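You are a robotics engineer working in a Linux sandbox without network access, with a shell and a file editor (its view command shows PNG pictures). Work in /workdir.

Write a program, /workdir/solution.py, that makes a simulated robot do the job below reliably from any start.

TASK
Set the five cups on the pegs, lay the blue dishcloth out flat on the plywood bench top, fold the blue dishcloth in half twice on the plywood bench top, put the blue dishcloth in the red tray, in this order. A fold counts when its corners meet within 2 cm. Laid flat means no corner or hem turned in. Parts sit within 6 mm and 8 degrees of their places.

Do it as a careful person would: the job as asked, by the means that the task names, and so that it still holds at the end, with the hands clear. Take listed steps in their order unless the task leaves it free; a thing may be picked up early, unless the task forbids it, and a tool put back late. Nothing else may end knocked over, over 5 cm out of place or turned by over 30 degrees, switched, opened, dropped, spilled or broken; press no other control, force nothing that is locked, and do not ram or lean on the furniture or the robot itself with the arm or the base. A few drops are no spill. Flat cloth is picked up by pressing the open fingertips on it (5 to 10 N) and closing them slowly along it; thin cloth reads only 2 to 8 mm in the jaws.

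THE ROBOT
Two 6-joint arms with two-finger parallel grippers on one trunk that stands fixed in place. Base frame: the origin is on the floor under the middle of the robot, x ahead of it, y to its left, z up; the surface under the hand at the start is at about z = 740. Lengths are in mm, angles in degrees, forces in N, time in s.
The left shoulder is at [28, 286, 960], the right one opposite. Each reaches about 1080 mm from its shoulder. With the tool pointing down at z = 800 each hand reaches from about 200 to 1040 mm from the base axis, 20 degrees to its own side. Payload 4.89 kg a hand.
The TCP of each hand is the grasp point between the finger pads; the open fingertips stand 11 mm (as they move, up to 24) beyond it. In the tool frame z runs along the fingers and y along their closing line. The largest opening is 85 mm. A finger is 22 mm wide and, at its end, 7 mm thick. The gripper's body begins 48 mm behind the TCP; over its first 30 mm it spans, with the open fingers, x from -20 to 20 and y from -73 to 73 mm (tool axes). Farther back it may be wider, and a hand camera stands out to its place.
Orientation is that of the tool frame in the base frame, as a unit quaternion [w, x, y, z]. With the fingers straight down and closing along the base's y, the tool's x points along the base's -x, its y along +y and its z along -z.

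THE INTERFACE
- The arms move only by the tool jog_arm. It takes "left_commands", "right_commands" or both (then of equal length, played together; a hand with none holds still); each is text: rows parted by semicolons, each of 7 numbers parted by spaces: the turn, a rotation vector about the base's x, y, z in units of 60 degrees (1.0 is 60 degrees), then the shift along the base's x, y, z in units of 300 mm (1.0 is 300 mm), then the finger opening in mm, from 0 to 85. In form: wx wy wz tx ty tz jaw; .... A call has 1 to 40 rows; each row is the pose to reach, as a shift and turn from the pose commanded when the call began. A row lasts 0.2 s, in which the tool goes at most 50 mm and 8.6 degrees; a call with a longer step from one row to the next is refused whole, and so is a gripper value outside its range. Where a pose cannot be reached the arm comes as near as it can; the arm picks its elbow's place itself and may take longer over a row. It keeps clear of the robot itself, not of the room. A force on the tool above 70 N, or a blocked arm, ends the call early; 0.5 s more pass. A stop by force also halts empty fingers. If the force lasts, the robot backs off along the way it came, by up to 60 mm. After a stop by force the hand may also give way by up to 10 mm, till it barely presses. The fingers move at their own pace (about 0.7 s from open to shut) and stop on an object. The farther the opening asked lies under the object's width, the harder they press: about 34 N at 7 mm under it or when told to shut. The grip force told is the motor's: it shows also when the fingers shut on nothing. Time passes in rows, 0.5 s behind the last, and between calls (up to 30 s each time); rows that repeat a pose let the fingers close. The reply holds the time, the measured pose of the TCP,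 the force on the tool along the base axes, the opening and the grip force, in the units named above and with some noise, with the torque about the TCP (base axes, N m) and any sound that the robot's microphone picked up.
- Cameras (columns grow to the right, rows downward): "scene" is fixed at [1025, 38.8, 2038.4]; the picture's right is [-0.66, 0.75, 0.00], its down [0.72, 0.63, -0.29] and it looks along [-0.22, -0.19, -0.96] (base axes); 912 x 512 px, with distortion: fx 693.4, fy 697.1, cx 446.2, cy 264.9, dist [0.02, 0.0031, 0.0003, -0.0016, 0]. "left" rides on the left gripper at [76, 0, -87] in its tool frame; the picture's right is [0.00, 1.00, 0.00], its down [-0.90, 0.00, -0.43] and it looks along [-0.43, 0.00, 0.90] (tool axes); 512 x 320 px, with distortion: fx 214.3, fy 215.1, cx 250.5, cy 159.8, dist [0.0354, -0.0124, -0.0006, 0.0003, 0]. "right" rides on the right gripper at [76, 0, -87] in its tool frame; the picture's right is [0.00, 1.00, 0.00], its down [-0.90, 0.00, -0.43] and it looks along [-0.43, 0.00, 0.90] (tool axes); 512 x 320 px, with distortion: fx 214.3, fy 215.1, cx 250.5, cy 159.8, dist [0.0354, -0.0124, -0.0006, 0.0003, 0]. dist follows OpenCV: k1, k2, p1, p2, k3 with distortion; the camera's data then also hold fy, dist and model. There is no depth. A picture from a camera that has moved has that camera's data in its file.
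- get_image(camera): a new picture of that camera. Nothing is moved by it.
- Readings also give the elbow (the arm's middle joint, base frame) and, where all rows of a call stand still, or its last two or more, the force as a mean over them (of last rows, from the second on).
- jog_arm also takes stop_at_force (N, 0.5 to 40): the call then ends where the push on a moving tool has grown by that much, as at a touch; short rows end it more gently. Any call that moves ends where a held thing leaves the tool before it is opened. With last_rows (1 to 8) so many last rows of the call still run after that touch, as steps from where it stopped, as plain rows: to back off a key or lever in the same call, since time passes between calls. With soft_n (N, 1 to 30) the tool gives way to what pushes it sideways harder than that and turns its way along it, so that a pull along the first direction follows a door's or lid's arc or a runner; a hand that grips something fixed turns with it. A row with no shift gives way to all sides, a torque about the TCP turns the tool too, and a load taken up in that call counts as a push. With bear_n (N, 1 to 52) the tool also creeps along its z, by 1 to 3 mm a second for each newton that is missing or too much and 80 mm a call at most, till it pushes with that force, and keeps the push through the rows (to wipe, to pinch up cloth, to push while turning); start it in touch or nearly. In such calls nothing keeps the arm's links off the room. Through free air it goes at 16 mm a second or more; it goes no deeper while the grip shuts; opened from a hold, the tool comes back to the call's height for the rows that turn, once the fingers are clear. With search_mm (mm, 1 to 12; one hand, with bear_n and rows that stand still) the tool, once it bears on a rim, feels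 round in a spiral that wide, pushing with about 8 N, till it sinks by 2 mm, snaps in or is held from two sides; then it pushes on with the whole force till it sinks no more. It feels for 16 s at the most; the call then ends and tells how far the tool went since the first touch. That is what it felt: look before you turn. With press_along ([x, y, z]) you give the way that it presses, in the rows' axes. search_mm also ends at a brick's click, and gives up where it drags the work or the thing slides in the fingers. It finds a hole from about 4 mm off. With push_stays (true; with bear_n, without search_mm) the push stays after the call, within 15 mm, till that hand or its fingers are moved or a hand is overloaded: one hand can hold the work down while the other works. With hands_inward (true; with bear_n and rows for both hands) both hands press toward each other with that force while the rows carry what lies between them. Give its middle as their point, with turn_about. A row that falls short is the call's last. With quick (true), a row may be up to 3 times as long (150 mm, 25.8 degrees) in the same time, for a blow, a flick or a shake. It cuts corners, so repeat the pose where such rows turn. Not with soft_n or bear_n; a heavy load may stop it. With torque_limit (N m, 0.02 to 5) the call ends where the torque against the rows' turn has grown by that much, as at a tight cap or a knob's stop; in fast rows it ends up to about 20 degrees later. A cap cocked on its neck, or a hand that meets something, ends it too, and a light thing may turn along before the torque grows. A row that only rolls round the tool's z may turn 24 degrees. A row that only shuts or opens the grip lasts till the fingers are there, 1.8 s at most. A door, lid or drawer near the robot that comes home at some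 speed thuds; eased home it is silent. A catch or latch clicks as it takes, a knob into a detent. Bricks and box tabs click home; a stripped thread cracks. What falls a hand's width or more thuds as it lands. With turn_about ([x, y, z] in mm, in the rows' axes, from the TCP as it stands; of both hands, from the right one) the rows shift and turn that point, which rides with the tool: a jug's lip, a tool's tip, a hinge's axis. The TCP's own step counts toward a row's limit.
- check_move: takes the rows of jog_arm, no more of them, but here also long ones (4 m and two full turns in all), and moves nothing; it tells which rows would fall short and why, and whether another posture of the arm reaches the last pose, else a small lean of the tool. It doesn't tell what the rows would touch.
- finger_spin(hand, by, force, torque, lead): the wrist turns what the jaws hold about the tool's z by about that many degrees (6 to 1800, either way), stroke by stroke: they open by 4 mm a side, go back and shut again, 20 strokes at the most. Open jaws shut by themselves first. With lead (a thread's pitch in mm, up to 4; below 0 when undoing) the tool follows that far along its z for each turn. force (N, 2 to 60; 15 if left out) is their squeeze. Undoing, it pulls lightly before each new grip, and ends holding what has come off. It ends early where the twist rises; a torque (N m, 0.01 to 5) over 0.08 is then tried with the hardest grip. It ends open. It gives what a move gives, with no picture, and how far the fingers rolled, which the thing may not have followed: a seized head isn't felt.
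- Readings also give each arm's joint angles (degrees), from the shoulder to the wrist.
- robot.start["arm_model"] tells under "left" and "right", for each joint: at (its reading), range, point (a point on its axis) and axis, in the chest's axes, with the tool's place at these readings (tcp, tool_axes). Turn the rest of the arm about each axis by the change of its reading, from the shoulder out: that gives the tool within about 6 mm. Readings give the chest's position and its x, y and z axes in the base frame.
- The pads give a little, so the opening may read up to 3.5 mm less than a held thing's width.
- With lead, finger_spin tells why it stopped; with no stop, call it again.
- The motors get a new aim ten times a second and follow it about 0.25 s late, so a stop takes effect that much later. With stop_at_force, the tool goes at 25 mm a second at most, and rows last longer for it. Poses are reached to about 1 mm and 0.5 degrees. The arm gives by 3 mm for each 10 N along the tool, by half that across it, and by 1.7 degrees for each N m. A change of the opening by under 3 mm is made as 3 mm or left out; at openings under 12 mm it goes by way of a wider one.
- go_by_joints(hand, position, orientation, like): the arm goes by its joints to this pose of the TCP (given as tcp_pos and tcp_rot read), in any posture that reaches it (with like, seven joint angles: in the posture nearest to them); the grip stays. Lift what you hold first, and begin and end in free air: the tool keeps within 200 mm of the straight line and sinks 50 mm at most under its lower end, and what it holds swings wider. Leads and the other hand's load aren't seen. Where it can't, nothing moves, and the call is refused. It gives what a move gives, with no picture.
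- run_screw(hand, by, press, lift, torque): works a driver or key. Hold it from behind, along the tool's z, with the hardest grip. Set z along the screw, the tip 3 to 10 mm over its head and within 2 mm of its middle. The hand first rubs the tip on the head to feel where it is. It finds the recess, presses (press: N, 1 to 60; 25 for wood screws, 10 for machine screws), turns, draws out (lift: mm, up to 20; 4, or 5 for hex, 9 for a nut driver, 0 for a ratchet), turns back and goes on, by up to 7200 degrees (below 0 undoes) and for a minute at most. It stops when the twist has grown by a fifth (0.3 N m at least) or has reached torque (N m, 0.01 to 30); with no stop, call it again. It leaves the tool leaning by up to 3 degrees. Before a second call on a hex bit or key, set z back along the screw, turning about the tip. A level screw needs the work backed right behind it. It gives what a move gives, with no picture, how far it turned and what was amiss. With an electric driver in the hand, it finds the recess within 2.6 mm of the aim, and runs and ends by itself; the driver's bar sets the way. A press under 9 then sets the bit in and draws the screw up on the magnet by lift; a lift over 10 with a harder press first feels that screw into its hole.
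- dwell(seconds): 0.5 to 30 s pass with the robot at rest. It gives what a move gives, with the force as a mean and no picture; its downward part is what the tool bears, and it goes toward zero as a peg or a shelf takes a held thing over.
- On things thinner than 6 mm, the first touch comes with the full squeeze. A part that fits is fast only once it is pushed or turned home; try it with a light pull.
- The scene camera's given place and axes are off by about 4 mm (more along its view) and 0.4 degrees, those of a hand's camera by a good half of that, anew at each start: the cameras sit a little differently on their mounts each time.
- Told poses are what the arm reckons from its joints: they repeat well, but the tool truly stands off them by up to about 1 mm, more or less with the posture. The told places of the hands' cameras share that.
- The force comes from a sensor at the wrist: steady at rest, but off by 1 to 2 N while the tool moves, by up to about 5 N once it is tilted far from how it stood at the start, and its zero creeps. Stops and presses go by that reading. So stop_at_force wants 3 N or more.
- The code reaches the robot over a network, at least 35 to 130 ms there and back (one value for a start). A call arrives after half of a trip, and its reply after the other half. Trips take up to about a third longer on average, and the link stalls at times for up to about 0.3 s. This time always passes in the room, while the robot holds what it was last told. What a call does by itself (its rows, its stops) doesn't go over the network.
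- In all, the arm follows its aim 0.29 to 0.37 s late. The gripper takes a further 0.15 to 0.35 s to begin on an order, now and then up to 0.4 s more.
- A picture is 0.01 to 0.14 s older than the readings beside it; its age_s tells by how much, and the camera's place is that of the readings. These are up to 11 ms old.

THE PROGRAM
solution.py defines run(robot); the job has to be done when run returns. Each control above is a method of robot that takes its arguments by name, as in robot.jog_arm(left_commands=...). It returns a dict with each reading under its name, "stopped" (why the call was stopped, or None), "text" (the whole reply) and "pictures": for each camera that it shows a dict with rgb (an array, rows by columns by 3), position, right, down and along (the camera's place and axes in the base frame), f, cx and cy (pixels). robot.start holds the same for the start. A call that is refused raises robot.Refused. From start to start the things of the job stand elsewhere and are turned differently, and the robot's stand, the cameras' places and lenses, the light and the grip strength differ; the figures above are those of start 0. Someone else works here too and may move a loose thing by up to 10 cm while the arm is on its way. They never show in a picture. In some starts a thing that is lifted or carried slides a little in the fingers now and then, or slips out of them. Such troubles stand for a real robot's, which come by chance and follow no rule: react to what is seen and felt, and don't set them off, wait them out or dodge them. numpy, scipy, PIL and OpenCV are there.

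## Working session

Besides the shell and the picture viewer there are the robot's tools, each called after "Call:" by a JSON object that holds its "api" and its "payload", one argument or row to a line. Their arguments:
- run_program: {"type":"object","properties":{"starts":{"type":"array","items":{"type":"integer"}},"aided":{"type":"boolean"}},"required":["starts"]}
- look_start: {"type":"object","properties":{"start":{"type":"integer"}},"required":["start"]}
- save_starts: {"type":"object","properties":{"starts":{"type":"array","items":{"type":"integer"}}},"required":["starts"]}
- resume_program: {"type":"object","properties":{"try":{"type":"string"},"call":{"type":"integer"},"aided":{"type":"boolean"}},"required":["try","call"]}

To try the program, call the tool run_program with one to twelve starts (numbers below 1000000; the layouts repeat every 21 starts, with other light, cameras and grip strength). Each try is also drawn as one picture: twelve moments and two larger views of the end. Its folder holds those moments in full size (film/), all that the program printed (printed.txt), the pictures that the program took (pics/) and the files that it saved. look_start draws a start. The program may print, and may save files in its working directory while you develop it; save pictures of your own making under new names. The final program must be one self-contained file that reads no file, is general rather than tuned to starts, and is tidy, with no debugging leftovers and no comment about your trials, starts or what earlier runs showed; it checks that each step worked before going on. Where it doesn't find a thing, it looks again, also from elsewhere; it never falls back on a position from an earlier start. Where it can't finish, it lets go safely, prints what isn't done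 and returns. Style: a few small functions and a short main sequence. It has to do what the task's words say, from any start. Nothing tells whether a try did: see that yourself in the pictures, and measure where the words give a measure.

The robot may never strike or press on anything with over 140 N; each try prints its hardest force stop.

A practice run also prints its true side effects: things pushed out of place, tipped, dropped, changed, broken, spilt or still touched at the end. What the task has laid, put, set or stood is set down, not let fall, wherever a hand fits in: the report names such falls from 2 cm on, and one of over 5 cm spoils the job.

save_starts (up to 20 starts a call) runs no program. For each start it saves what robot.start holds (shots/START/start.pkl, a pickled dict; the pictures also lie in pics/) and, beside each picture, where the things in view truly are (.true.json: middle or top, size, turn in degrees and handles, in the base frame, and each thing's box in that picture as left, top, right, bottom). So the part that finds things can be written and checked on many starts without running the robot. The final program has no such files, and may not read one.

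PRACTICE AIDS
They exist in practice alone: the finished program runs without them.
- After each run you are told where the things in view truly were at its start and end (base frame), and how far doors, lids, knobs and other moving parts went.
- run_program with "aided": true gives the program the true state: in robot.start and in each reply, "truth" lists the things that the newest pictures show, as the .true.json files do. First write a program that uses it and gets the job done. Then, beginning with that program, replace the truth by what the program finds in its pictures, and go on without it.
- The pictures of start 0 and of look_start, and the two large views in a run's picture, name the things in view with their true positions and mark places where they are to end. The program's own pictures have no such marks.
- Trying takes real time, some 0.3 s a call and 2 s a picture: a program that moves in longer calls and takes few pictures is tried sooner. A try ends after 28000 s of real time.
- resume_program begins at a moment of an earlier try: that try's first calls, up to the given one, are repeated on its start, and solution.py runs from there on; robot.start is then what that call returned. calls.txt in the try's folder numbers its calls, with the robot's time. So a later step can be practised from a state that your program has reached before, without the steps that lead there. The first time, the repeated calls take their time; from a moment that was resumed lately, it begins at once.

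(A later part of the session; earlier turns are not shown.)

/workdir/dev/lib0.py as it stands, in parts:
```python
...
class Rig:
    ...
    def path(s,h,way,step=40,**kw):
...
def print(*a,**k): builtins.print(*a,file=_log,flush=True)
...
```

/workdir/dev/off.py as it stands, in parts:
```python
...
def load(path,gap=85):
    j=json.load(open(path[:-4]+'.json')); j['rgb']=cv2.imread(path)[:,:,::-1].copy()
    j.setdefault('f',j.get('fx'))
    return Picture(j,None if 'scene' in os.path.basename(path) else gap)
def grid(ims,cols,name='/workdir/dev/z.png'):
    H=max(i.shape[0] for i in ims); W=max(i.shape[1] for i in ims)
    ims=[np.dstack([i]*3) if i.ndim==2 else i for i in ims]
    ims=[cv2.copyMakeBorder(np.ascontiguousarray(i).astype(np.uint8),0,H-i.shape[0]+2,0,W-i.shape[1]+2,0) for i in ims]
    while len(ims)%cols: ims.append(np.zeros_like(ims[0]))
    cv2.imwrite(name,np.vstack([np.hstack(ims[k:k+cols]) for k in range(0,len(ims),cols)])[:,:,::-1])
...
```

```bash
cd /workdir; cat src/b_find.py src/c_cups.py
```

```text
# ---------------------------------------------------------------- the rigid things

WORK_AREA = ((560, -780), (1190, 340))
CUP = ((21, 0), (16, 40))       # radius and height of its mouth and of its base
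RACK = (275, 60, 12)            # the drainer's board
PEG_PITCH = 55


def box_outline(size, out=0):
    """Points spaced along a rectangle's outline, `out` mm outside it."""
    a, b = size[0] / 2, size[1] / 2
    along, across = np.arange(8 - a, a - 7, 4), np.arange(8 - b, b - 7, 2)
    return np.vstack([np.c_[along, np.full_like(along, s * (b + out))] for s in (1, -1)]
                     + [np.c_[np.full_like(across, s * (a + out)), across] for s in (1, -1)])


def placed(points, place):
    """Points given in a thing's own axes, with the thing at x, y and turn."""
    return turned(points, place[2]) + place[:2]


def fit_box(plan, layer, size, turns):
    """Where a rectangle of about this size best covers the layer: x, y and turn, and how well."""
    coarse = cv2.resize(layer.astype(np.float32), None, fx=plan.cell / 4, fy=plan.cell / 4, interpolation=cv2.INTER_AREA)
    reach = np.arange(-44, 45) * 4.0
    grid = np.stack(np.meshgrid(reach, reach, indexing="ij"), -1)
    best = (-np.inf, None)
    for turn in turns:
        beyond = np.maximum(abs(grid @ heading(turn)) - size[0] / 2, abs(grid @ heading(turn + 90)) - size[1] / 2)
        kernel = ((beyond < 0) * 1.0 - ((beyond > 2) & (beyond < 18))).astype(np.float32)
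        score = cv2.filter2D(coarse, -1, kernel, borderType=cv2.BORDER_CONSTANT)
        index = np.unravel_index(score.argmax(), score.shape)
        if score[index] > best[0]:
            best = score[index], np.r_[plan.low + 4 * np.array(index) + 2, turn, 1]
    inside, outside = (np.vstack([box_outline(size, s * d) for d in (1, 3, 5, 7)]) for s in (-1, 1))

    def misfit(place):
        scale = np.clip(place[3], 0.95, 1.05)
        return plan.at(layer, placed(outside * scale, place)).mean() - plan.at(layer, placed(inside * scale, place)).mean()

    found = optimize.minimize(misfit, best[1], method="Nelder-Mead",
                              options={"initial_simplex": best[1] + np.vstack([np.zeros(4), np.diag([4, 4, 2, 0.02])])})
    return found.x[:3], -found.fun


def find_rack(picture, near=None):
    plan = picture.plan(*WORK_AREA, RACK[2] - 2, 2) if near is None else picture.around(near[:2], 260, RACK[2] - 2)
    turns = range(0, 180, 4) if near is None else near[2] + np.arange(-32, 33, 4)
    known = plan.seen & ~plan.grown(plan.green(), 2)
    place, fit = fit_box(plan, (plan.paleness() - 0.5) * known, RACK, turns)
    return place if fit > 0.3 else None


def find_tray(picture):
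    """The tray's x, y and turn."""
    plan = picture.plan(*WORK_AREA, 20, 2)
    red = ndimage.binary_fill_holes(plan.closed(plan.red() & (plan.xy[..., 0] > 620), 6))
    for blob in plan.blobs(plan.opened(red, 14), 30000):
        centre, size, turn = cv2.minAreaRect(plan.xy[blob].astype(np.float32))
        if 185 < min(size) and max(size) < 250:
            return np.r_[centre, wrap(turn, 90)]
    return None


def find_edge(picture):
    """The x of the bench's near edge, in a picture taken from over the bench."""
    plan = picture.plan(picture.eye[:2] - (200, 120), picture.eye[:2] + (30, 120), 0)
    if plan.wood[-60:].mean() < 0.2:
        return None
    colour = np.dstack([plan.r, plan.g, plan.b])
    alike = np.exp(-((colour - np.median(colour[-60:][plan.wood[-60:]], axis=0)) ** 2).sum(-1) / 0.5).mean(1)
    rise = np.convolve(alike, np.repeat([1, -1], 12), "valid")
    return plan.low[0] + rise.argmax() + 11.5 if rise.max() > 3 else None


def cup_outline(picture, xy, foot):
    """The outline that a cup standing mouth down at this place has in a plan at its half height."""
    turn = np.linspace(0, 2 * np.pi, 24, endpoint=False)
    rims = np.vstack([np.c_[xy[0] + r * np.cos(turn), xy[1] + r * np.sin(turn), np.full(24, BENCH + foot + z)]
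                      for r, z in CUP])
    rays = rims - picture.eye
    flat = picture.eye[:2] + rays[:, :2] * ((BENCH + foot + 20 - picture.eye[2]) / rays[:, 2:])
    return cv2.moments(cv2.convexHull(flat.astype(np.float32)))


def find_cups(picture, low=WORK_AREA[0], high=WORK_AREA[1], foot=0):
    """The places of the cups that are seen whole and alone."""
    plan = picture.plan(low, high, foot + 20)
    cups = []
    for blob in plan.blobs(plan.opened(plan.green(), 9), 700):
        xy = middle = plan.xy[blob].mean(0)
        for _ in range(3):
            outline = cup_outline(picture, xy, foot)
            xy = xy + middle - np.array([outline["m10"], outline["m01"]]) / outline["m00"]
        rim = plan.grown(blob, 8) & ~blob
        if 0.7 < blob.sum() / outline["m00"] < 1.35 and plan.seen[rim].mean() > 0.85 and xy[0] > 585:
            cups.append(xy)
    return cups


# ---------------------------------------------------------------- the cups

def overviews(rig):
    """Pictures of the bench: from the fixed camera first, then from a hand at several places."""
    yield rig.picture("scene")
    for hand, xy, height in (("right", (720, -220), 380), ("right", (720, -480), 330), ("right", (700, 30), 330)):
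        yield rig.look(hand, xy, height)


def search(rig, finder, name):
    for picture in overviews(rig):
        found = finder(picture)
        if found is not None:
            return found
    raise Stuck(f"the {name} was not found")


def pegs_of(rack):
    return sorted(placed([(k * PEG_PITCH, 0) for k in range(-2, 3)], rack), key=lambda xy: -xy[1])


def inspect_rack(rig, hand, rack, jaw=85):
    """The drainer's place, seen from close by, and its free pegs from left to right."""
    for _ in range(3):
        picture = rig.look(hand, rack[:2], 200, wrap(rack[2] - 90, 180), jaw)
        found = find_rack(picture, rack)
        if found is not None and norm(found[:2] - rack[:2]) < 30:
            tops = picture.around(found[:2], 160, RACK[2] + CUP[1][1])
            ring = np.array([8 * heading(a) for a in range(0, 360, 45)])
            return found, [peg for peg in pegs_of(found) if tops.at(tops.green(), peg + ring).mean() < 0.6]
        rack = found if found is not None else search(rig, find_rack, "drainer")
    raise Stuck("the drainer could not be seen from close by")


def loose(cups, rack):
    return [xy for xy in cups if min(norm(xy - peg) for peg in pegs_of(rack)) > 32]


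def freest_yaw(picture, xy, near):
    """The yaw at which the open fingers keep farthest from the cup's neighbours."""
    plan = picture.around(xy, 90)
    others = plan.opened(plan.seen & ~plan.wood & (plan.xy[..., 0] > 590), 5)
    others &= np.linalg.norm(plan.xy - xy, axis=-1) > 29
    room = np.minimum(ndimage.distance_transform_edt(~others), 18) if others.any() else np.ones(others.shape)
    fingers = [(a, s * b) for a in (-11, 0, 11) for b in (31, 38, 46) for s in (1, -1)]
    return max(range(-90, 91, 10),
               key=lambda yaw: plan.at(room, placed(fingers, np.r_[xy, yaw])).min() - abs(wrap(yaw - near, 180)) / 90)


def take_cup(rig, hand, xy, rack):
    """Grips the cup that stands near this place and lifts it; tells whether it is held."""
    for _ in range(3):
        picture = rig.look(hand, xy, 200)
        cups = loose(find_cups(picture, xy - 170, xy + 170), rack)
        if not cups:
            return False
        aim, xy = xy, min(cups, key=lambda cup: norm(cup - xy))
        if norm(xy - aim) < 25:
            break
    grasp = pose(xy, 14, freest_yaw(picture, xy, 0), jaw=58)
    rig.travel(hand, changed(grasp, rise=42), over=88)
    if rig.go(hand, grasp, step=5, stop_at_force=5):
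        rig.grip(28, hand)
        if 30 < rig.gap(hand) < 41:
            rig.go(hand, changed(rig.pose(hand), rise=86 if xy[1] > 0 else 60), step=25)
            return rig.gap(hand) > 30
        rig.grip(58, hand)
    rig.go(hand, changed(grasp, rise=80))
    return False


def seat_cup(rig, hand, rack):
    """Lowers the held cup over the leftmost free peg; gives the drainer's place."""
    for _ in range(3):
        rack, free = inspect_rack(rig, hand, rack, jaw=28)
        if rig.gap(hand) < 30 or not free:
            break
        above = pose(free[0], 74, wrap(rack[2], 180, 75 if hand == "right" else -75), jaw=28)
        rig.go(hand, above, above)
        rig.touch(hand, 54, force=4)
        if rig.pose(hand)[2] - BENCH < 42:
            rig.grip(50, hand)
            rig.go(hand, changed(rig.pose(hand), rise=60))
            return rack
        rig.go(hand, above)
    if rig.gap(hand) > 30:
        raise Stuck("a cup would not go on its peg")
    return rack


def set_cups(rig):
    rack = search(rig, find_rack, "drainer")
    for _ in range(4):
        for picture in overviews(rig):
            rack = found if (found := find_rack(picture, rack)) is not None else rack
            cups = sorted(loose(find_cups(picture), rack), key=lambda xy: -xy[1])
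            if cups:
                break
        for xy in cups:
            hand = "right" if in_reach("right", pose(xy + 15, 100)) else "left"
            rig.rest("left" if hand == "right" else "right")
            if take_cup(rig, hand, xy, rack):
                rack = seat_cup(rig, hand, rack)
        rig.rest("left")
        rack, free = inspect_rack(rig, "right", rack)
        if not free:
            return rack
        rig.rest("right")
    raise Stuck(f"{len(free)} of the pegs have no cup")
```

```bash
cd /workdir; cat src/d_see.py src/e_handle.py
```

```text
# ---------------------------------------------------------------- seeing the cloth

SIDE = 292                      # the dishcloth's length and width
TO_ROBOT, TO_LEFT = np.array([-1.0, 0]), np.array([0, 1.0])


class Cloth:
    """The dishcloth as a plan shows it."""

    def __init__(self, plan):
        self.plan = plan
        coloured = plan.opened(plan.seen & (plan.b - plan.r > 0.12) & (plan.b - plan.g > 0.06) & (plan.b > 3.3), 2)
        pale = plan.opened((plan.paleness() > 0.5) & ~plan.green() & ~coloured, 5)
        parts = plan.blobs(plan.opened(plan.closed(coloured | pale & plan.grown(coloured, 13), 7), 5), 1500)
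        deep_blue = (plan.b - plan.r > 0.6) & (plan.g - plan.r > 0.3)
        self.mask = max(parts, key=lambda part: (part & deep_blue).sum(), default=np.zeros_like(pale))
        self.found = (self.mask & deep_blue).sum() * plan.cell ** 2 > 800
        if self.found:
            self.mask = ndimage.binary_fill_holes(self.mask)
            self.white = self.mask & plan.opened((plan.g > np.median(plan.g[self.mask]) + 0.2) & (plan.b - plan.r < 0.45), 4)
            self.white &= plan.grown(pale, 4) | ~plan.grown(~self.mask, 4)
            self.points, self.outline = plan.xy[self.mask], plan.xy[self.mask & ~ndimage.binary_erosion(self.mask)]
            self.middle, self.area = self.points.mean(0), len(self.points) * plan.cell ** 2
            self.cut = plan.xy[self.mask & plan.grown(~plan.seen, 6)]
            self.turn = wrap(cv2.minAreaRect(self.outline.astype(np.float32))[2], 90)

    def farthest(self, direction):
        return self.outline[np.argmax(self.outline @ direction)]

    def ends(self, side):
        """The outline's two tips on this side: the left and the right one, as seen from there."""
        return [self.farthest(side + sign * left_of(side)) for sign in (-1, 1)]

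    def corners(self):
        """Where the outline's four edges would meet: near left, near right, far right, far left."""
        tips = np.array([self.farthest(heading(self.turn + angle)) for angle in (135, 225, 315, 45)])
        return np.array([crossing(self.edge(tip, tips[k - 1]), self.edge(tip, tips[k - 3])) for k, tip in enumerate(tips)])

    def edge(self, tip, toward):
        """The straight line along the outline from one tip toward the next: a point and a direction."""
        along, aside = turned(self.outline - tip, -bearing(toward - tip)).T
        stretch = self.outline[(along > 28) & (along < min(130, 0.8 * norm(toward - tip))) & (abs(aside) < 30)]
        if len(stretch) < 10:
            return tip, unit(toward - tip)
        line = cv2.fitLine(stretch.astype(np.float32), cv2.DIST_L1, 0, 0.01, 0.01).ravel()
        return line[2:], line[:2]

    def shortfalls(self):
        """How far the outline stays from each of its corners."""
        return np.array([np.linalg.norm(self.outline - corner, axis=1).min() for corner in self.corners()])

    def square_front(self):
        """The way that the near edge faces."""
        corners = self.corners()
        return left_of(unit(corners[0] - corners[1] + corners[3] - corners[2])) + unit(corners[0] - corners[3] + corners[1] - corners[2])

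    def striped_side(self):
        """The side on which the longest white stripe lies."""
        stripes = self.plan.blobs(self.plan.closed(self.white, 10), 150)
        if not stripes:
            return TO_ROBOT
        points = max((self.plan.xy[stripe] for stripe in stripes), key=lambda points: len(points) * points.std(0).sum())
        across = np.linalg.eigh(np.cov(points.T))[1][:, 0]
        return across * np.sign((points.mean(0) - self.middle) @ across)


def crossing(first, second):
    steps = np.linalg.lstsq(np.c_[first[1], -second[1]], second[0] - first[0], rcond=0.05)[0]
    return first[0] + steps[0] * first[1]


def sides_of(corners):
    return np.linalg.norm(corners - np.roll(corners, -1, 0), axis=1)


def cloth_place(picture):
    cloth = Cloth(picture.plan((480, -860), (1190, 340), 5, 3))
    return cloth.middle if cloth.found else None


def survey(rig, xy=None, height=300):
    """The whole cloth, seen by the right hand from as many places as that takes."""
    for _ in range(3):
        xy = search(rig, cloth_place, "dishcloth") if xy is None else xy
        pictures, aim = [], xy + 40 * TO_ROBOT
        for _ in range(4):
            pictures.append(rig.look("right", aim, height))
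            cloth = Cloth(Plan(pictures, xy - 330, xy + 330, 3, 1.5))
            if not cloth.found:
                break
            if not len(cloth.cut):
                return cloth
            aim = max(cloth.cut, key=lambda point: min(norm(point - picture.eye[:2]) for picture in pictures))
            aim = (aim + 2 * np.median(cloth.cut[np.linalg.norm(cloth.cut - aim, axis=1) < 200], axis=0)) / 3
        xy = None
    raise Stuck("the dishcloth could not be seen whole")


# ---------------------------------------------------------------- handling the cloth

HANDS = ("left", "right")
SIDEWAYS = {"left": 1, "right": -1}
DOWN = [0, 0, -1]


def slide(rig, *way):
    """Presses the open right hand lightly on the cloth and takes it through the (place, yaw) pairs."""
    at, yaw = way[0]
    rig.travel("right", pose(at, 65, yaw, jaw=70), pose(at, 20, yaw, jaw=70), over=90)
    rig.touch("right", 40)
    height = rig.pose("right")[2] - BENCH
    rig.go("right", *[pose(xy, height, yaw, jaw=70) for xy, yaw in way[1:]], step=12, bear_n=4, press_along=DOWN)
    rig.go("right", changed(rig.pose("right"), rise=30), changed(rig.pose("right"), rise=80), step=25)


def shift(rig, lane, cloth, by, turn=0):
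    """Slides the cloth by so much and turns it about its middle, pulling near its leading edge."""
    def moved(xy):
        return cloth.middle + by + turned(xy - cloth.middle, turn)

    way = unit(by)
    depth = ndimage.distance_transform_edt(cloth.mask)[cloth.mask] * cloth.plan.cell
    spots = cloth.points[depth > min(55, 0.85 * depth.max())]
    ashore = np.minimum(spots[:, 0], moved(spots)[:, 0]) - lane.edge - 18 - 35 * abs(way[1])
    ahead, aside = turned(spots - cloth.middle, -bearing(way)).T
    lever = np.clip(-np.radians(turn) * cloth.points.var(0).sum() / (norm(by) + 10), -30, 30)
    at = spots[np.argmax(ahead - 2 * abs(aside - lever) + 9 * np.minimum(ashore, 0))]
    yaw = yaw_closing(left_of(way), -turn / 2)
    round_the_rack = [((at[0], moved(at)[1]), yaw + turn)] if by[0] < -60 and by[1] < -10 else []
    slide(rig, (at, yaw), *round_the_rack, (moved(at), yaw + turn))


def pull_ashore(rig, lane, cloth):
    """Slides what hangs over the edge onto the bench."""
    for _ in range(3):
        if cloth.farthest(TO_ROBOT)[0] > lane.edge + 2:
            break
        by = np.array([np.clip(lane.edge + SIDE + 20 - cloth.farthest(-TO_ROBOT)[0], 45, 110), 0])
        shift(rig, lane, cloth, by)
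        cloth = survey(rig, cloth.middle + 0.7 * by)
    return cloth


def stage(rig, lane, cloth, front=Cloth.square_front, slack=3):
    """Slides the cloth into the corner between the bench's edge and the drainer, this side to the robot."""
    for _ in range(4):
        turn = wrap(180 - bearing(front(cloth)))
        points = cloth.middle + turned(cloth.outline - cloth.middle, turn)
        by = np.array([lane.edge + 22 - points[:, 0].min(), lane.left - points[:, 1].max()])
        if abs(turn) < slack and -20 < by[0] < 14 and abs(by[1] - 3) < 13:
            break
        if norm(by) < 3 * abs(turn) < 60:
            by[0] += 3 * abs(turn)
        shift(rig, lane, cloth, by, turn)
        cloth = pull_ashore(rig, lane, survey(rig, cloth.middle + by))
    return cloth


def together(rig, *stages, step=25):
    """Takes both hands through pairs of poses; tells whether they got there with the cloth."""
    return rig.move(dict(zip(HANDS, zip(*stages))), step=step) and holding(rig)


def holding(rig):
    return all(rig.gap(hand) > 1 for hand in HANDS)


def let_go(rig, back=0, rise=0):
    """Opens both hands a little, draws them so far back and lifts them."""
    held = {hand: changed(rig.pose(hand), jaw=22) for hand in HANDS}
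    rig.move({hand: [changed(p, rise=rise)] * 4 for hand, p in held.items()})
    rig.move({hand: [changed(p, -back * unit(p[4:6]), rise + 5), changed(p, -1.3 * back * unit(p[4:6]), 70)]
              for hand, p in held.items()}, step=12)
    rig.rest("left")


def left_reach(y, height):
    """How far out the left hand gets at this y."""
    return next((x for x in range(900, 600, -5)
                 if in_reach("left", pose((x, y), height, 0, 50 * unit(np.array([x, y]) - ARM_AXIS["left"])))), 600)


def lay_down(rig, lane):
    """Draws whatever the hands still hold onto the bench and lets go of it."""
    now = [rig.pose(hand) for hand in HANDS]
    ahead = np.array([min(left_reach(now[0][1], 55), lane.edge + SIDE + 10) - now[0][0], 0])
    for _ in range(2):
        if rig.move({hand: [changed(p, ahead, BENCH + 55 - p[2])] for hand, p in zip(HANDS, now)}, step=15):
            break
    let_go(rig)
```

```bash
cd /workdir; cat src/f_spread.py src/g_fold.py src/h_tray.py src/i_lane.py
```

```text
# ---------------------------------------------------------------- spreading the cloth

def is_heap(cloth):
    return cloth.area < 0.45 * SIDE ** 2


def is_flat(cloth):
    return sides_of(cloth.corners()).min() > SIDE - 13 and cloth.shortfalls().max() < 7 and cloth.area > 0.93 * SIDE ** 2


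def pinch_spot(cloth, tip, inward, deeper):
    """The place nearest to this tip at which both fingers stand on the cloth."""
    way, fingers = unit(heading(inward) + unit(cloth.middle - tip)), 23 * heading(inward + 90)
    spots = [tip + depth * way for depth in range(16, 60, 2)]
    return next((xy for xy in spots if cloth.plan.at(cloth.mask, [xy + fingers, xy - fingers]).min() > 0.5), spots[-1]) + deeper * way


def pinch(rig, poses):
    """Pinches up the cloth with both hands at once; tells whether both hold some."""
    rig.rest("right")
    for hand, p in zip(HANDS, poses):
        p = reaching(hand, changed(p, jaw=40))
        rig.travel(hand, changed(p, rise=80), changed(p, rise=20))
        rig.touch(hand, 34)
    down = {hand: rig.pose(hand) for hand in HANDS}
    closer = unit(down["right"][:2] - down["left"][:2])
    rig.play({hand: [changed(p, SIDEWAYS[hand] * slack * closer, jaw=jaw)
                     for slack, jaw in ((0, 40), (3, 40), (6, 40), (6, 20), (6, 0), (6, 0))] for hand, p in down.items()},
             bear_n=7, press_along=DOWN)
    return together(rig, [changed(rig.pose(hand), rise=12) for hand in HANDS], step=6)


def draw_over_edge(rig, lane, cloth, side, deeper):
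    """Pinches the two corners of one side, hangs the cloth before the bench and draws it over the edge onto the top."""
    tips = sorted(cloth.ends(side), key=lambda tip: tip[0] - tip[1])
    angle = bearing(tips[1] - tips[0])
    inward = bearing(tips[0] - ARM_AXIS["left"]), angle + (135 if side is TO_ROBOT else -135)
    grips = [pinch_spot(cloth, tip, way, deeper) for tip, way in zip(tips, inward)]
    yaws = wrap(inward[0], 180, 35 if side is TO_ROBOT else 125) - (0 if side is not TO_ROBOT else 0), wrap(inward[1], 180, 45)
    if side is TO_ROBOT:
        yaws = inward[0], yaws[1]
    span, angle = norm(grips[1] - grips[0]) - 20, bearing(grips[1] - grips[0])
    S(rig, cloth, 'near' if side is TO_ROBOT else 'left', grips)

    def at(out, height, share=1):
        left, turn = np.array([lane.edge + out, lane.left - 25]), share * (-90 - angle)
        return (pose(left, height, yaws[0] + turn, (15, -20)),
                pose(left + span * heading(angle + turn), height, yaws[1] + turn))

    if not pinch(rig, (pose(grips[0], 0, yaws[0], 22 * heading(inward[0])), pose(grips[1], 0, yaws[1]))):
        return let_go(rig)
    if together(rig, at(grips[0][0] - lane.edge, 110, 0), at(45, 290, 0.5), at(45, 300)):
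        rig.go("right", changed(rig.pose("right"), (0, span - 300)), step=2.5, stop_at_force=3)
        span = rig.pose("left")[1] - rig.pose("right")[1] - 8
        if holding(rig) and together(rig, at(-60, 290), at(-60, 60), at(-60, 56), at(-60, 56), at(-60, 56), at(-60, 56)):
            together(rig, at(60, 56), step=15)
    lay_down(rig, lane)


def spread(rig, lane, cloth):
    """Hangs the cloth up and draws it out, by one side after another, till it lies flat."""
    for attempt in range(12):
        cloth = pull_ashore(rig, lane, cloth)
        if is_heap(cloth):
            cloth, side = stage(rig, lane, cloth, Cloth.striped_side, 30), TO_ROBOT
        else:
            cloth = stage(rig, lane, cloth, slack=3 if is_flat(cloth) else 12)
            if is_flat(cloth):
                return cloth
            side = TO_LEFT if np.subtract(*cloth.ends(TO_LEFT))[0] > 190 else TO_ROBOT
        draw_over_edge(rig, lane, cloth, side, 3 * (attempt % 3 == 2))
        cloth = survey(rig, lane.middle)
    raise Stuck("the dishcloth would not lie flat")


# ---------------------------------------------------------------- folding

REACH_IN = 9                    # how near the fingertips come to the bench's edge


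def slanted(hand, xy, height, turn, tilt, jaw=0):
    """A pose with one finger over the other, pointing across a near corner; the place is that of the lower fingertip."""
    azimuth = turn - 45 * SIDEWAYS[hand]
    forward, upward = jaw / 2 * heading(tilt)
    return pose(xy + forward * heading(azimuth), height + upward, azimuth + 90 * SIDEWAYS[hand], tilt * heading(azimuth), jaw)


def overhang(rig, lane, cloth, length):
    """Slides the near end so far over the bench's edge; gives its corners, each seen from straight above."""
    turn = wrap(180 - bearing(cloth.square_front()))
    near = cloth.middle + turned(cloth.corners()[:2] - cloth.middle, turn)
    by = np.array([lane.edge - length - near[:, 0].mean(), 0])
    shift(rig, lane, cloth, by, turn)
    views = [Cloth(rig.look("right", corner + (8, 0), 170).around(corner, 90)) for corner in near + by]
    return np.array([view.ends(TO_ROBOT)[k] if view.found else (lane.edge, 0) for k, view in enumerate(views)])


def nip(rig, grips):
    """Takes the overhanging corners by their faces; tells whether both are held."""
    def stages(*steps):
        return [[slanted(hand, xy - back * heading(-45 * SIDEWAYS[hand]), height, 0, tilt, jaw) for hand, xy in zip(HANDS, grips)]
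                for back, height, tilt, jaw in steps]

    for hand, above in zip(HANDS, *stages((60, 85, 40, 46))):
        rig.travel(hand, above, over=100)
    together(rig, *stages((58, 10, 55, 46), (45, -22, 68, 46)))
    together(rig, *stages((-3, -22, 68, 46), (-3, -12, 68, 46), (-2, -5, 68, 46), (-1, 0, 68, 46)), step=12)
    together(rig, *stages(*[(0, 1, 68, jaw) for jaw in (36, 26, 16, 0, 0, 0, 0)]))
    return holding(rig)


class Hem:
    """The cloth's near end, held at its corners by both hands."""

    def __init__(self, rig, lane, cloth, length):
        for _ in range(3):
            corners = overhang(rig, lane, cloth, length)
            grips = np.c_[[lane.edge - REACH_IN] * 2, corners[:, 1] + np.array([-1, 1]) * (length - 4)]
            self.y, self.offsets = corners[:, 1].mean(), np.c_[grips[:, 0] - corners[:, 0], grips[:, 1] - corners[:, 1].mean()]
            log('corners', corners.ravel(), 'bite', self.offsets[:, 0], rig.robot.cloth['own_corners'])
            if self.offsets[:, 0].min() > length - REACH_IN - 7:
                if nip(rig, grips):
                    MID(rig); log('nipped', rig.gap('left'), rig.gap('right'), rig.robot.cloth['own_corners'])
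                    return
                let_go(rig, 40)
            cloth = stage(rig, lane, pull_ashore(rig, lane, survey(rig, cloth.middle)))
        raise Stuck("the dishcloth's corners could not be gripped")

    def at(self, middle, height, tilt, turn=0):
        """The poses that hold the hem's middle at this place."""
        return [slanted(hand, middle + turned(offset - (0, SIDEWAYS[hand]), turn), height, turn, tilt)
                for hand, offset in zip(HANDS, self.offsets)]


def fold(rig, lane, cloth, bite, thickness):
    """Hangs the cloth by its near corners, lays its lower half outward and the upper half back over it."""
    hem = Hem(rig, lane, cloth, bite)

    def over_lane(*way):
        return [hem.at(np.array([lane.edge + out, hem.y]), height, tilt) for out, height, tilt in way]

    if together(rig, *over_lane((-10, 40, 55), (60, 110, 40), (100, 230, 35), (60, 310, 35), (10, 310, 35))):
        rig.robot.dwell(seconds=2); MID(rig)
        if together(rig, *over_lane((10, 290, 35), (52, 245, 35), (125, 185, 35), (205, 125, 35), (132, 108, 35)), step=15):
            lower = Cloth(Plan([rig.picture(hand) for hand in HANDS], (lane.edge - 20, hem.y - 230), (lane.edge + 130, hem.y + 230), thickness))
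            left, right = lower.ends(TO_ROBOT)
            log('bottom', left, right, rig.robot.cloth['own_corners'])
            turn = bearing(left - right) - 90
            together(rig, *[hem.at((left + right) / 2 + (out + SHORT) * heading(turn), height + thickness, tilt, turn)
                            for out, height, tilt in ((48, 62, 45), (10, 22, 55), (0, 13, 55))], step=10); MID(rig); log('held', rig.robot.cloth['own_corners'])
            let_go(rig, 30, 9)
            return survey(rig, (left + right) / 2 + (70, 0), 260)
    lay_down(rig, lane)
    return survey(rig, lane.middle)


def has_size(cloth, width, length):
    """Whether the cloth's layers cover each other in a rectangle of this size."""
    size = sorted(cv2.minAreaRect(cloth.outline.astype(np.float32))[1])
    log('size', size, cloth.area / (width * length))
    return size[0] < width + 24 and size[1] < length + 28 and cloth.area > 0.9 * width * length


def swing(rig, lane, strip):
    """Turns the strip, which lies across, about its left end till it points away from the robot."""
    pivot = strip.middle + 72 * heading(strip.turn + 90)
    way = []
    for share, angle in zip(np.linspace(0, 1, 13), np.linspace(strip.turn - 90, 0, 13)):
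        way.append((pivot + min(1, 3 * share) * np.array([18, -38]) + 182 * heading(angle), angle))
    slide(rig, *way, (way[-1][0] + (35, 0), 0))
    return stage(rig, lane, survey(rig, pivot + (110, -38)), slack=4)


# ---------------------------------------------------------------- the tray

def inspect_tray(rig):
    """The tray's place, seen from close by."""
    tray = search(rig, find_tray, "tray")
    close = find_tray(rig.look("right", tray[:2] + 30 * TO_ROBOT, 300))
    return tray if close is None else close


def lay_in_tray(rig, lane, packet):
    """Hangs the packet by its near corners, lands its far side in the tray and lays it down toward the robot."""
    tray = inspect_tray(rig); log('tray', tray)
    hem = Hem(rig, lane, stage(rig, lane, packet, slack=6), 25)
    half = SIDE / 2

    def over_tray(*way):
        return [hem.at(placed([out, 0], tray), height + 4, tilt, tray[2]) for out, height, tilt in way]

    lift = [hem.at(np.array([lane.edge + out, hem.y]), height, tilt) for out, height, tilt in ((-10, 40, 55), (60, 120, 40), (130, 220, 35))]
    if together(rig, *lift, *over_tray((half / 2 - 15, 210, 35), (half / 2 - 15, 150, 35))):
        rig.robot.dwell(seconds=1); MID(rig)
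        together(rig, *over_tray((half / 2 - 15, 128, 35), (half / 2 - 45, 100, 35), (22 - half / 2, 45, 40), (-half / 2, 20, 42)), step=10); MID(rig)
        let_go(rig, 26, 12)
    else:
        lay_down(rig, lane)
    return survey(rig, tray[:2], 260)


# ---------------------------------------------------------------- room for the cloth

def feel_edge(rig, x, y):
    """The x of the bench's near edge: seen from over this place, then felt with the fingers' side."""
    looks = (rig.look("right", np.array([x - back, y - aside]), 200) for back, aside in ((0, 0), (40, 90), (-50, -70)))
    seen = next((edge for edge in map(find_edge, looks) if edge is not None), None)
    if seen is None:
        raise Stuck("the bench's edge was not found")
    rig.travel("right", pose((seen - 45, y), 40), pose((seen - 45, y), -10), pose((seen - 24, y), -10))
    rig.go("right", pose((seen + 2, y), -10), step=1.5, stop_at_force=3)
    felt = rig.pose("right")[0] + 11
    rig.go("right", pose((seen - 30, y), -10), pose((seen - 30, y), 120))
    log('edge', seen, felt)
    if abs(felt - seen) < 9:
        rig.squint["right"] += felt - seen
        return felt
    return seen


class Lane:
    """The free stretch of bench to the right of the drainer and the tray, where the cloth is worked on."""

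    def __init__(self, rig, rack):
        tray = search(rig, find_tray, "tray")
        self.left = min(placed(box_outline(RACK), rack)[:, 1].min(), tray[1] - 112) - 24
        self.edge = feel_edge(rig, rack[0] - 80, self.left - 110)
        self.middle = np.array([self.edge + 130, self.left - SIDE / 2])
```

```bash
cd /workdir; for f in dev/mk.sh dev/wrap.py dev/common.py dev/m4.py dev/x4.py dev/last.sh dev/v.py dev/pp.py dev/lg.sh dev/off.py; do echo "=== $f"; cat $f; done
```

```text
=== dev/mk.sh
#!/bin/bash
cd /workdir; cat src/[a-y]_*.py dev/wrap.py "${@/#/dev/}" > solution.py; python3 -c "import ast;ast.parse(open('solution.py').read())"
=== dev/wrap.py


# ---- dev wrapper
import builtins, json, time, traceback
np.set_printoptions(precision=1,suppress=True,linewidth=200)
_log=open('log.txt','w'); _truths={}
def log(*a): builtins.print(*a,file=_log,flush=True)
class Spy:
    def __init__(s,r): s.r=r; s.start=r.start; s.Refused=r.Refused; s.n=0; s.t=r.start.get('time',0); s.cloth=None; s.was={}
    def jog_arm(s,**k):
        s.n+=1; r=s.r.jog_arm(**k); s.t=r['time']
        for h in ('left','right'):
            if h+'_commands' in k:
                log(f"  j{s.n} t={r['time']:.0f} {h[0]} {r[h+'_tcp_pos']} gap={r[h+'_finger_gap']} g={r[h+'_gripper_force']} F={r[h+'_wrist_force']}",str(r['stopped'] or '')[:70],*['!!'+t[-110:] for t in r['text'].split('\n') if 'out of reach' in t and h in t[:6]])
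        return r
    def get_image(s,**k):
        s.n+=1; r=s.r.get_image(**k); _truths[s.n]=[t for t in r.get('truth',[]) if 'dish' in t['name'] or 'dosing' in t['name'] or 'drainer' in t['name']]
        c=[t for t in r.get('truth',[]) if 'dish' in t['name']]
        if c: s.cloth=c[0]
        for t in r.get('truth',[]):
            if 'centre' in t and not any(w in t['name'] for w in('dish','dosing')):
                o=s.was.setdefault(t['name'],t['centre'])
                if 3<np.linalg.norm(np.subtract(o,t['centre']))<120: log('!! moved',t['name'],o,t['centre'],'seen at',s.n); s.was[t['name']]=t['centre']
        log(f"  p{s.n} {k['camera']}",*([[[int(v) for v in q] for q in c[0]['own_corners']],c[0]['lies_open'],int(c[0]['top_z'])] if c and s.verbose else []))
        return r
    verbose=False
    def __getattr__(s,n): return getattr(s.r,n)
def dev(f):
    def run(robot):
        spy=Spy(robot); t0=time.time()
        try: f(spy)
        except Exception: log(traceback.format_exc()); builtins.print(traceback.format_exc()[-400:])
        json.dump(_truths,open('truths.json','w')); log('real',round(time.time()-t0),'robot',spy.t)
    return run
=== dev/common.py
def show(c,name,pts=(),C=None):
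    pl=c.plan; im=pl.rgb.copy()
    im[c.mask&~(cv2.erode(c.mask.astype(np.uint8),np.ones((3,3)))>0)]=(255,255,0)
    def ix(q): i=(np.array(q[:2])-pl.low)/pl.cell; return int(i[1]),int(i[0])
    for q in pts: cv2.circle(im,ix(q),4,(0,255,0),1)
    for k,q in enumerate(C if C is not None else []): cv2.circle(im,ix(q),2,(255,0,0),-1)
    j,i=ix(c.middle); r=int(210/pl.cell); im=cv2.copyMakeBorder(im,r,r,r,r,0)[i:i+2*r,j:j+2*r]
    show.n=getattr(show,'n',0)+1; im=cv2.resize(np.ascontiguousarray(im[::-1,::-1,::-1]),(280,280),interpolation=cv2.INTER_AREA); cv2.putText(im,name,(3,14),0,0.45,(255,255,255),1)
    cv2.imwrite(f'v{show.n:02d}.png',im)

def MID(rig): rig.picture('scene')
def S(rig,c,name,pts=()):
    t=rig.robot.cloth; show(c,name+' %.2f'%t['lies_open'],pts,t['own_corners'])
    log('##',name,rig.robot.n,'open',t['lies_open'],'top',int(t['top_z']-740),'sides',sides_of(c.corners()).astype(int),'short',c.shortfalls().round().astype(int),'area %.2f'%(c.area/SIDE**2),'span',int(max(norm(np.subtract(a,b)) for a in t['own_corners'] for b in t['own_corners'])),str([[int(v) for v in (q[0],q[1],q[2]-740)] for q in t['own_corners']]).replace(', ',','))
def PICS(rig): rig.picture('left'); rig.picture('right')
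TILT=68
SHORT=6
=== dev/m4.py
@dev
def run(robot):
    rig=Rig(robot); rack=set_cups(rig); lane=Lane(rig,rack); robot.verbose=True; rig.rest('right')
    cloth=spread(rig,lane,survey(rig)); S(rig,cloth,'flat')
    strip=fold(rig,lane,cloth,18,2); S(rig,strip,'fold1'); has_size(strip,SIDE/2,SIDE)
    strip=swing(rig,lane,strip); S(rig,strip,'swung')
    packet=fold(rig,lane,strip,21,7); S(rig,packet,'fold2'); has_size(packet,SIDE/2,SIDE/2)
    packet=lay_in_tray(rig,lane,packet); S(rig,packet,'tray'); has_size(packet,SIDE/2,SIDE/2); rig.rest('right')
=== dev/x4.py
@dev
def run(robot):
    rig=Rig(robot); rack=search(rig,find_rack,"drainer"); lane=Lane(rig,rack); robot.verbose=True; rig.rest('right')
    cloth=spread(rig,lane,survey(rig,lane.middle)); S(rig,cloth,'flat')
    strip=fold(rig,lane,cloth,18,2); S(rig,strip,'fold1'); has_size(strip,SIDE/2,SIDE)
    strip=swing(rig,lane,strip); S(rig,strip,'swung')
    packet=fold(rig,lane,strip,21,7); S(rig,packet,'fold2'); has_size(packet,SIDE/2,SIDE/2)
    packet=lay_in_tray(rig,lane,packet); S(rig,packet,'tray'); has_size(packet,SIDE/2,SIDE/2); rig.rest('right')
=== dev/last.sh
#!/bin/bash
cd /workdir; R=$(ls runs | tail -1); echo $R; [ -n "$1" ] && dev/lg.sh $R $1 $2 ${3:-130}; grep -h "real\|Error\|Stuck\|!!\|##\|^[a-zA-Z]" runs/$R/log.txt | cut -c1-200; ls runs/$R/pics | grep png | sed 's/.png//; s/_right/r/; s/_left/l/; s/_scene/s/' | tr '\n' ' '
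=== dev/v.py
# v.py RUN [cols] : montage of the saved views, one start a row
import sys,glob,cv2,numpy as np
run=sys.argv[1]; first=int(sys.argv[2]) if len(sys.argv)>2 else 0; last=int(sys.argv[3]) if len(sys.argv)>3 else 99; rows=[]
only=sys.argv[4].split(',') if len(sys.argv)>4 else None
for d in sorted(glob.glob(f'/workdir/runs/{run}_*')):
    if only and d.split('start')[-1] not in only: continue
    ims=[cv2.imread(f) for f in sorted(glob.glob(d+'/v[0-9]*.png'))][first:last]
    if not ims: continue
    cv2.putText(ims[0],d.split('start')[-1],(3,272),0,0.7,(0,0,255),2)
    for k in range(0,len(ims),7): rows.append(np.hstack(ims[k:k+7]))
W=max(r.shape[1] for r in rows)
if W<=980 and len(rows)>2:
    rows=[cv2.copyMakeBorder(r,0,0,0,W-r.shape[1]+4,0) for r in rows]; n=max(1,2000//(W+4)); rows=[np.hstack(rows[k:k+n]) for k in range(0,len(rows),n)]; W=max(r.shape[1] for r in rows)
cv2.imwrite('/workdir/dev/z.png',np.vstack([cv2.copyMakeBorder(r,0,2,0,W-r.shape[1],0) for r in rows]))
=== dev/pp.py
# pp.py RUN_startS n n n ... [-s scale]: montage of pictures by number (scene pictures are cropped round the lane)
import sys; sys.path.insert(0,'/workdir/dev'); from off import *
run=sys.argv[1]; ims=[]
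for n in sys.argv[2:]:
    if n.startswith('v'): ims.append(cv2.resize(cv2.imread(f'/workdir/runs/{run}/{n}.png')[:,:,::-1],(320,320))); continue
    f=glob.glob(f'/workdir/runs/{run}/pics/{int(n):03d}_*.png')[0]; p=load(f)
    if 'scene' in f:
        u,v=p.project([740,-440,800]).astype(int); im=cv2.copyMakeBorder(p.rgb,200,200,200,200,0)[v+200-130:v+200+130,u+200-208:u+200+208]; im=cv2.resize(im,(512,320),interpolation=cv2.INTER_CUBIC)
    else: im=p.rgb.copy()
    cv2.putText(im,n,(3,16),0,0.6,(255,255,255),2); ims.append(im)
grid(ims,min(len(ims),3))
=== dev/lg.sh
#!/bin/bash
# lg.sh RUN_startS firstcall lastcall
awk -v a=$2 -v b=$3 '{n=substr($1,2)+0} ($1~/^[jp][0-9]/ && n>=a && n<=b)' /workdir/runs/$1/log.txt | sed -E 's/([0-9]{3})\.[0-9]/\1/g; s/stopped in row ([0-9]+).*changed.*/STOP\1/; s/, /,/g; s/ g=[0-9.]+//; s/-0\.[0-9]\b/0/g; s/\b0\.[0-9]([],])/0\1/g; s/ F=\[0,0,0\]//' | cut -c3-${4:-125}
=== dev/off.py
# offline helpers
import glob,json,pickle,os,sys
_src=''.join(open(f).read() for f in sorted(glob.glob('/workdir/src/[a-y]_*.py')))
exec(compile(_src,'src','exec'),globals())
np.set_printoptions(precision=1,suppress=True,linewidth=200)
def load(path,gap=85):
    j=json.load(open(path[:-4]+'.json')); j['rgb']=cv2.imread(path)[:,:,::-1].copy()
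    j.setdefault('f',j.get('fx'))
    return Picture(j,None if 'scene' in os.path.basename(path) else gap)
def grid(ims,cols,name='/workdir/dev/z.png'):
    H=max(i.shape[0] for i in ims); W=max(i.shape[1] for i in ims)
    ims=[np.dstack([i]*3) if i.ndim==2 else i for i in ims]
    ims=[cv2.copyMakeBorder(np.ascontiguousarray(i).astype(np.uint8),0,H-i.shape[0]+2,0,W-i.shape[1]+2,0) for i in ims]
    while len(ims)%cols: ims.append(np.zeros_like(ims[0]))
    cv2.imwrite(name,np.vstack([np.hstack(ims[k:k+cols]) for k in range(0,len(ims),cols)])[:,:,::-1])
def up(a): return np.ascontiguousarray(a[::-1,::-1])   # plan -> x up, y left
def drawn(c,pts=(),C=None,scale=1):
    pl=c.plan; im=pl.rgb.copy()
    if c.found:
        im[c.mask&~(cv2.erode(c.mask.astype(np.uint8),np.ones((3,3)))>0)]=(255,255,0)
    im=up(im); im=cv2.resize(im,None,fx=scale,fy=scale,interpolation=cv2.INTER_AREA)
    def ix(q): i=((np.array(pl.xy.shape[:2])-1)-(np.array(q[:2])-pl.low)/pl.cell)*scale; return int(i[1]),int(i[0])
    for q in pts: cv2.circle(im,ix(q),4,(0,255,0),1)
    for k,q in enumerate(C if C is not None else []): cv2.circle(im,ix(q),2,(255,0,0),-1); cv2.putText(im,str(k),ix(q),0,0.5,(255,0,0),1)
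    return im
```

```bash
cd /workdir; ls runs/041_start0/pics | grep png | tr '\n' ' '; grep -v "^  j" runs/041_start0/log.txt | cut -c1-220 | head -50
cat > dev/z.py <<'E'
import sys; sys.path.insert(0,'/workdir/dev'); from off import *
T=json.load(open('/workdir/runs/041_start0/truths.json'))
ims=[]
fs=sorted(glob.glob('/workdir/runs/041_start0/pics/*_right.png'))
for f in fs:
    n=int(os.path.basename(f)[:3])
    if n not in (262,264,286,288): continue
    p=load(f); print(n,p.eye)
    ims.append(p.rgb)
grid(ims,2)
E
python3 dev/z.py
```

```text
241_right.png 242_scene.png 243_scene.png 245_right.png 247_right.png 253_right.png 255_right.png 262_right.png 264_right.png 275_right.png 277_right.png 279_right.png 286_right.png 288_right.png 294_right.png 296_right.png 298_right.png 300_right.png 302_right.png 309_right.png 311_right.png 317_right.png 319_right.png 330_right.png 332_right.png 334_right.png 341_right.png 343_right.png   p1 scene
  p2 scene
  p4 right
  p6 right
edge 575.0 578.7520000479999
  p12 right [[620, -591, 744], [908, -587, 741], [911, -301, 748], [616, -299, 741]] 0.97 752
  p14 right [[620, -591, 744], [908, -587, 741], [911, -301, 748], [616, -299, 741]] 0.97 752
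## flat 14 open 0.97 top 12 sides [296 286 286 290] short [2 0 0 2] area 1.01 span 410 [[620,-591,4],[908,-587,1],[911,-301,8],[616,-299,1]]
  p20 right [[559, -591, 740], [849, -588, 741], [853, -302, 748], [564, -299, 729]] 0.94 752
  p22 right [[559, -591, 740], [849, -588, 741], [853, -302, 748], [564, -299, 729]] 0.94 752
corners [ 561.3 -289.1  562.2 -590.6] bite [8.5 7.5] [[559.0, -591.0, 740.0], [849.0, -588.0, 741.0], [853.0, -302.0, 748.0], [564.0, -299.0, 729.0]]
  p32 right [[558, -590, 742], [849, -588, 741], [853, -302, 748], [561, -303, 736]] 0.94 752
  p34 right [[558, -590, 742], [849, -588, 741], [853, -302, 748], [561, -303, 736]] 0.94 752
  p36 right [[558, -590, 742], [849, -588, 741], [853, -302, 748], [561, -303, 736]] 0.94 752
  p42 right [[603, -591, 745], [889, -590, 741], [894, -299, 747], [601, -302, 742]] 0.96 755
  p44 right [[603, -591, 745], [889, -590, 741], [894, -299, 747], [601, -302, 742]] 0.96 755
  p50 right [[564, -592, 743], [854, -587, 741], [856, -301, 748], [564, -302, 736]] 0.94 752
  p52 right [[564, -592, 743], [854, -587, 741], [856, -301, 748], [564, -302, 736]] 0.94 752
corners [ 558.7 -293.8  567.8 -591.7] bite [11.  2.] [[564.0, -592.0, 743.0], [854.0, -587.0, 741.0], [856.0, -301.0, 748.0], [564.0, -302.0, 736.0]]
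  p54 right [[564, -592, 743], [854, -587, 741], [856, -301, 748], [564, -302, 736]] 0.94 752
  p56 right [[564, -592, 743], [854, -587, 741], [856, -301, 748], [564, -302, 736]] 0.94 752
  p58 right [[564, -592, 743], [854, -587, 741], [856, -301, 748], [564, -302, 736]] 0.94 752
  p64 right [[605, -589, 744], [891, -589, 741], [898, -299, 747], [605, -301, 742]] 0.96 755
  p66 right [[605, -589, 744], [891, -589, 741], [898, -299, 747], [605, -301, 742]] 0.96 755
  p72 right [[563, -591, 743], [853, -587, 741], [856, -301, 748], [564, -301, 736]] 0.94 752
  p74 right [[563, -591, 743], [853, -587, 741], [856, -301, 748], [564, -301, 736]] 0.94 752
corners [ 558.  -292.8  565.6 -589.9] bite [11.8  4.2] [[563.0, -591.0, 743.0], [853.0, -587.0, 741.0], [856.0, -301.0, 748.0], [564.0, -301.0, 736.0]]
  p84 right [[560, -591, 741], [850, -589, 741], [855, -302, 748], [562, -302, 738]] 0.94 752
  p86 right [[560, -591, 741], [850, -589, 741], [855, -302, 748], [562, -302, 738]] 0.94 752
  p88 right [[560, -591, 741], [850, -589, 741], [855, -302, 748], [562, -302, 738]] 0.94 752
  p94 right [[603, -592, 744], [889, -592, 741], [896, -300, 747], [603, -303, 743]] 0.97 754
  p96 right [[603, -592, 744], [889, -592, 741], [896, -300, 747], [603, -303, 743]] 0.97 754
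Traceback (most recent call last):
  File "solution.py", line 937, in run
    try: f(spy)
         ~^^^^^
  File "solution.py", line 962, in run
    strip=fold(rig,lane,cloth,18,2); S(rig,strip,'fold1'); has_size(strip,SIDE/2,SIDE)
  File "solution.py", line 815, in fold
    hem = Hem(rig, lane, cloth, bite)
  File "solution.py", line 805, in __init__
    raise Stuck("the dishcloth's corners could not be gripped")
<run_path>.Stuck: the dishcloth's corners could not be gripped

real 133 robot 620.5
262 [ 569.1 -296.8  910.6]
264 [ 569.2 -595.2  910.3]
286 [ 697.5 -446.3 1040.7]
288 [ 836.9 -354.3 1039.6]
```

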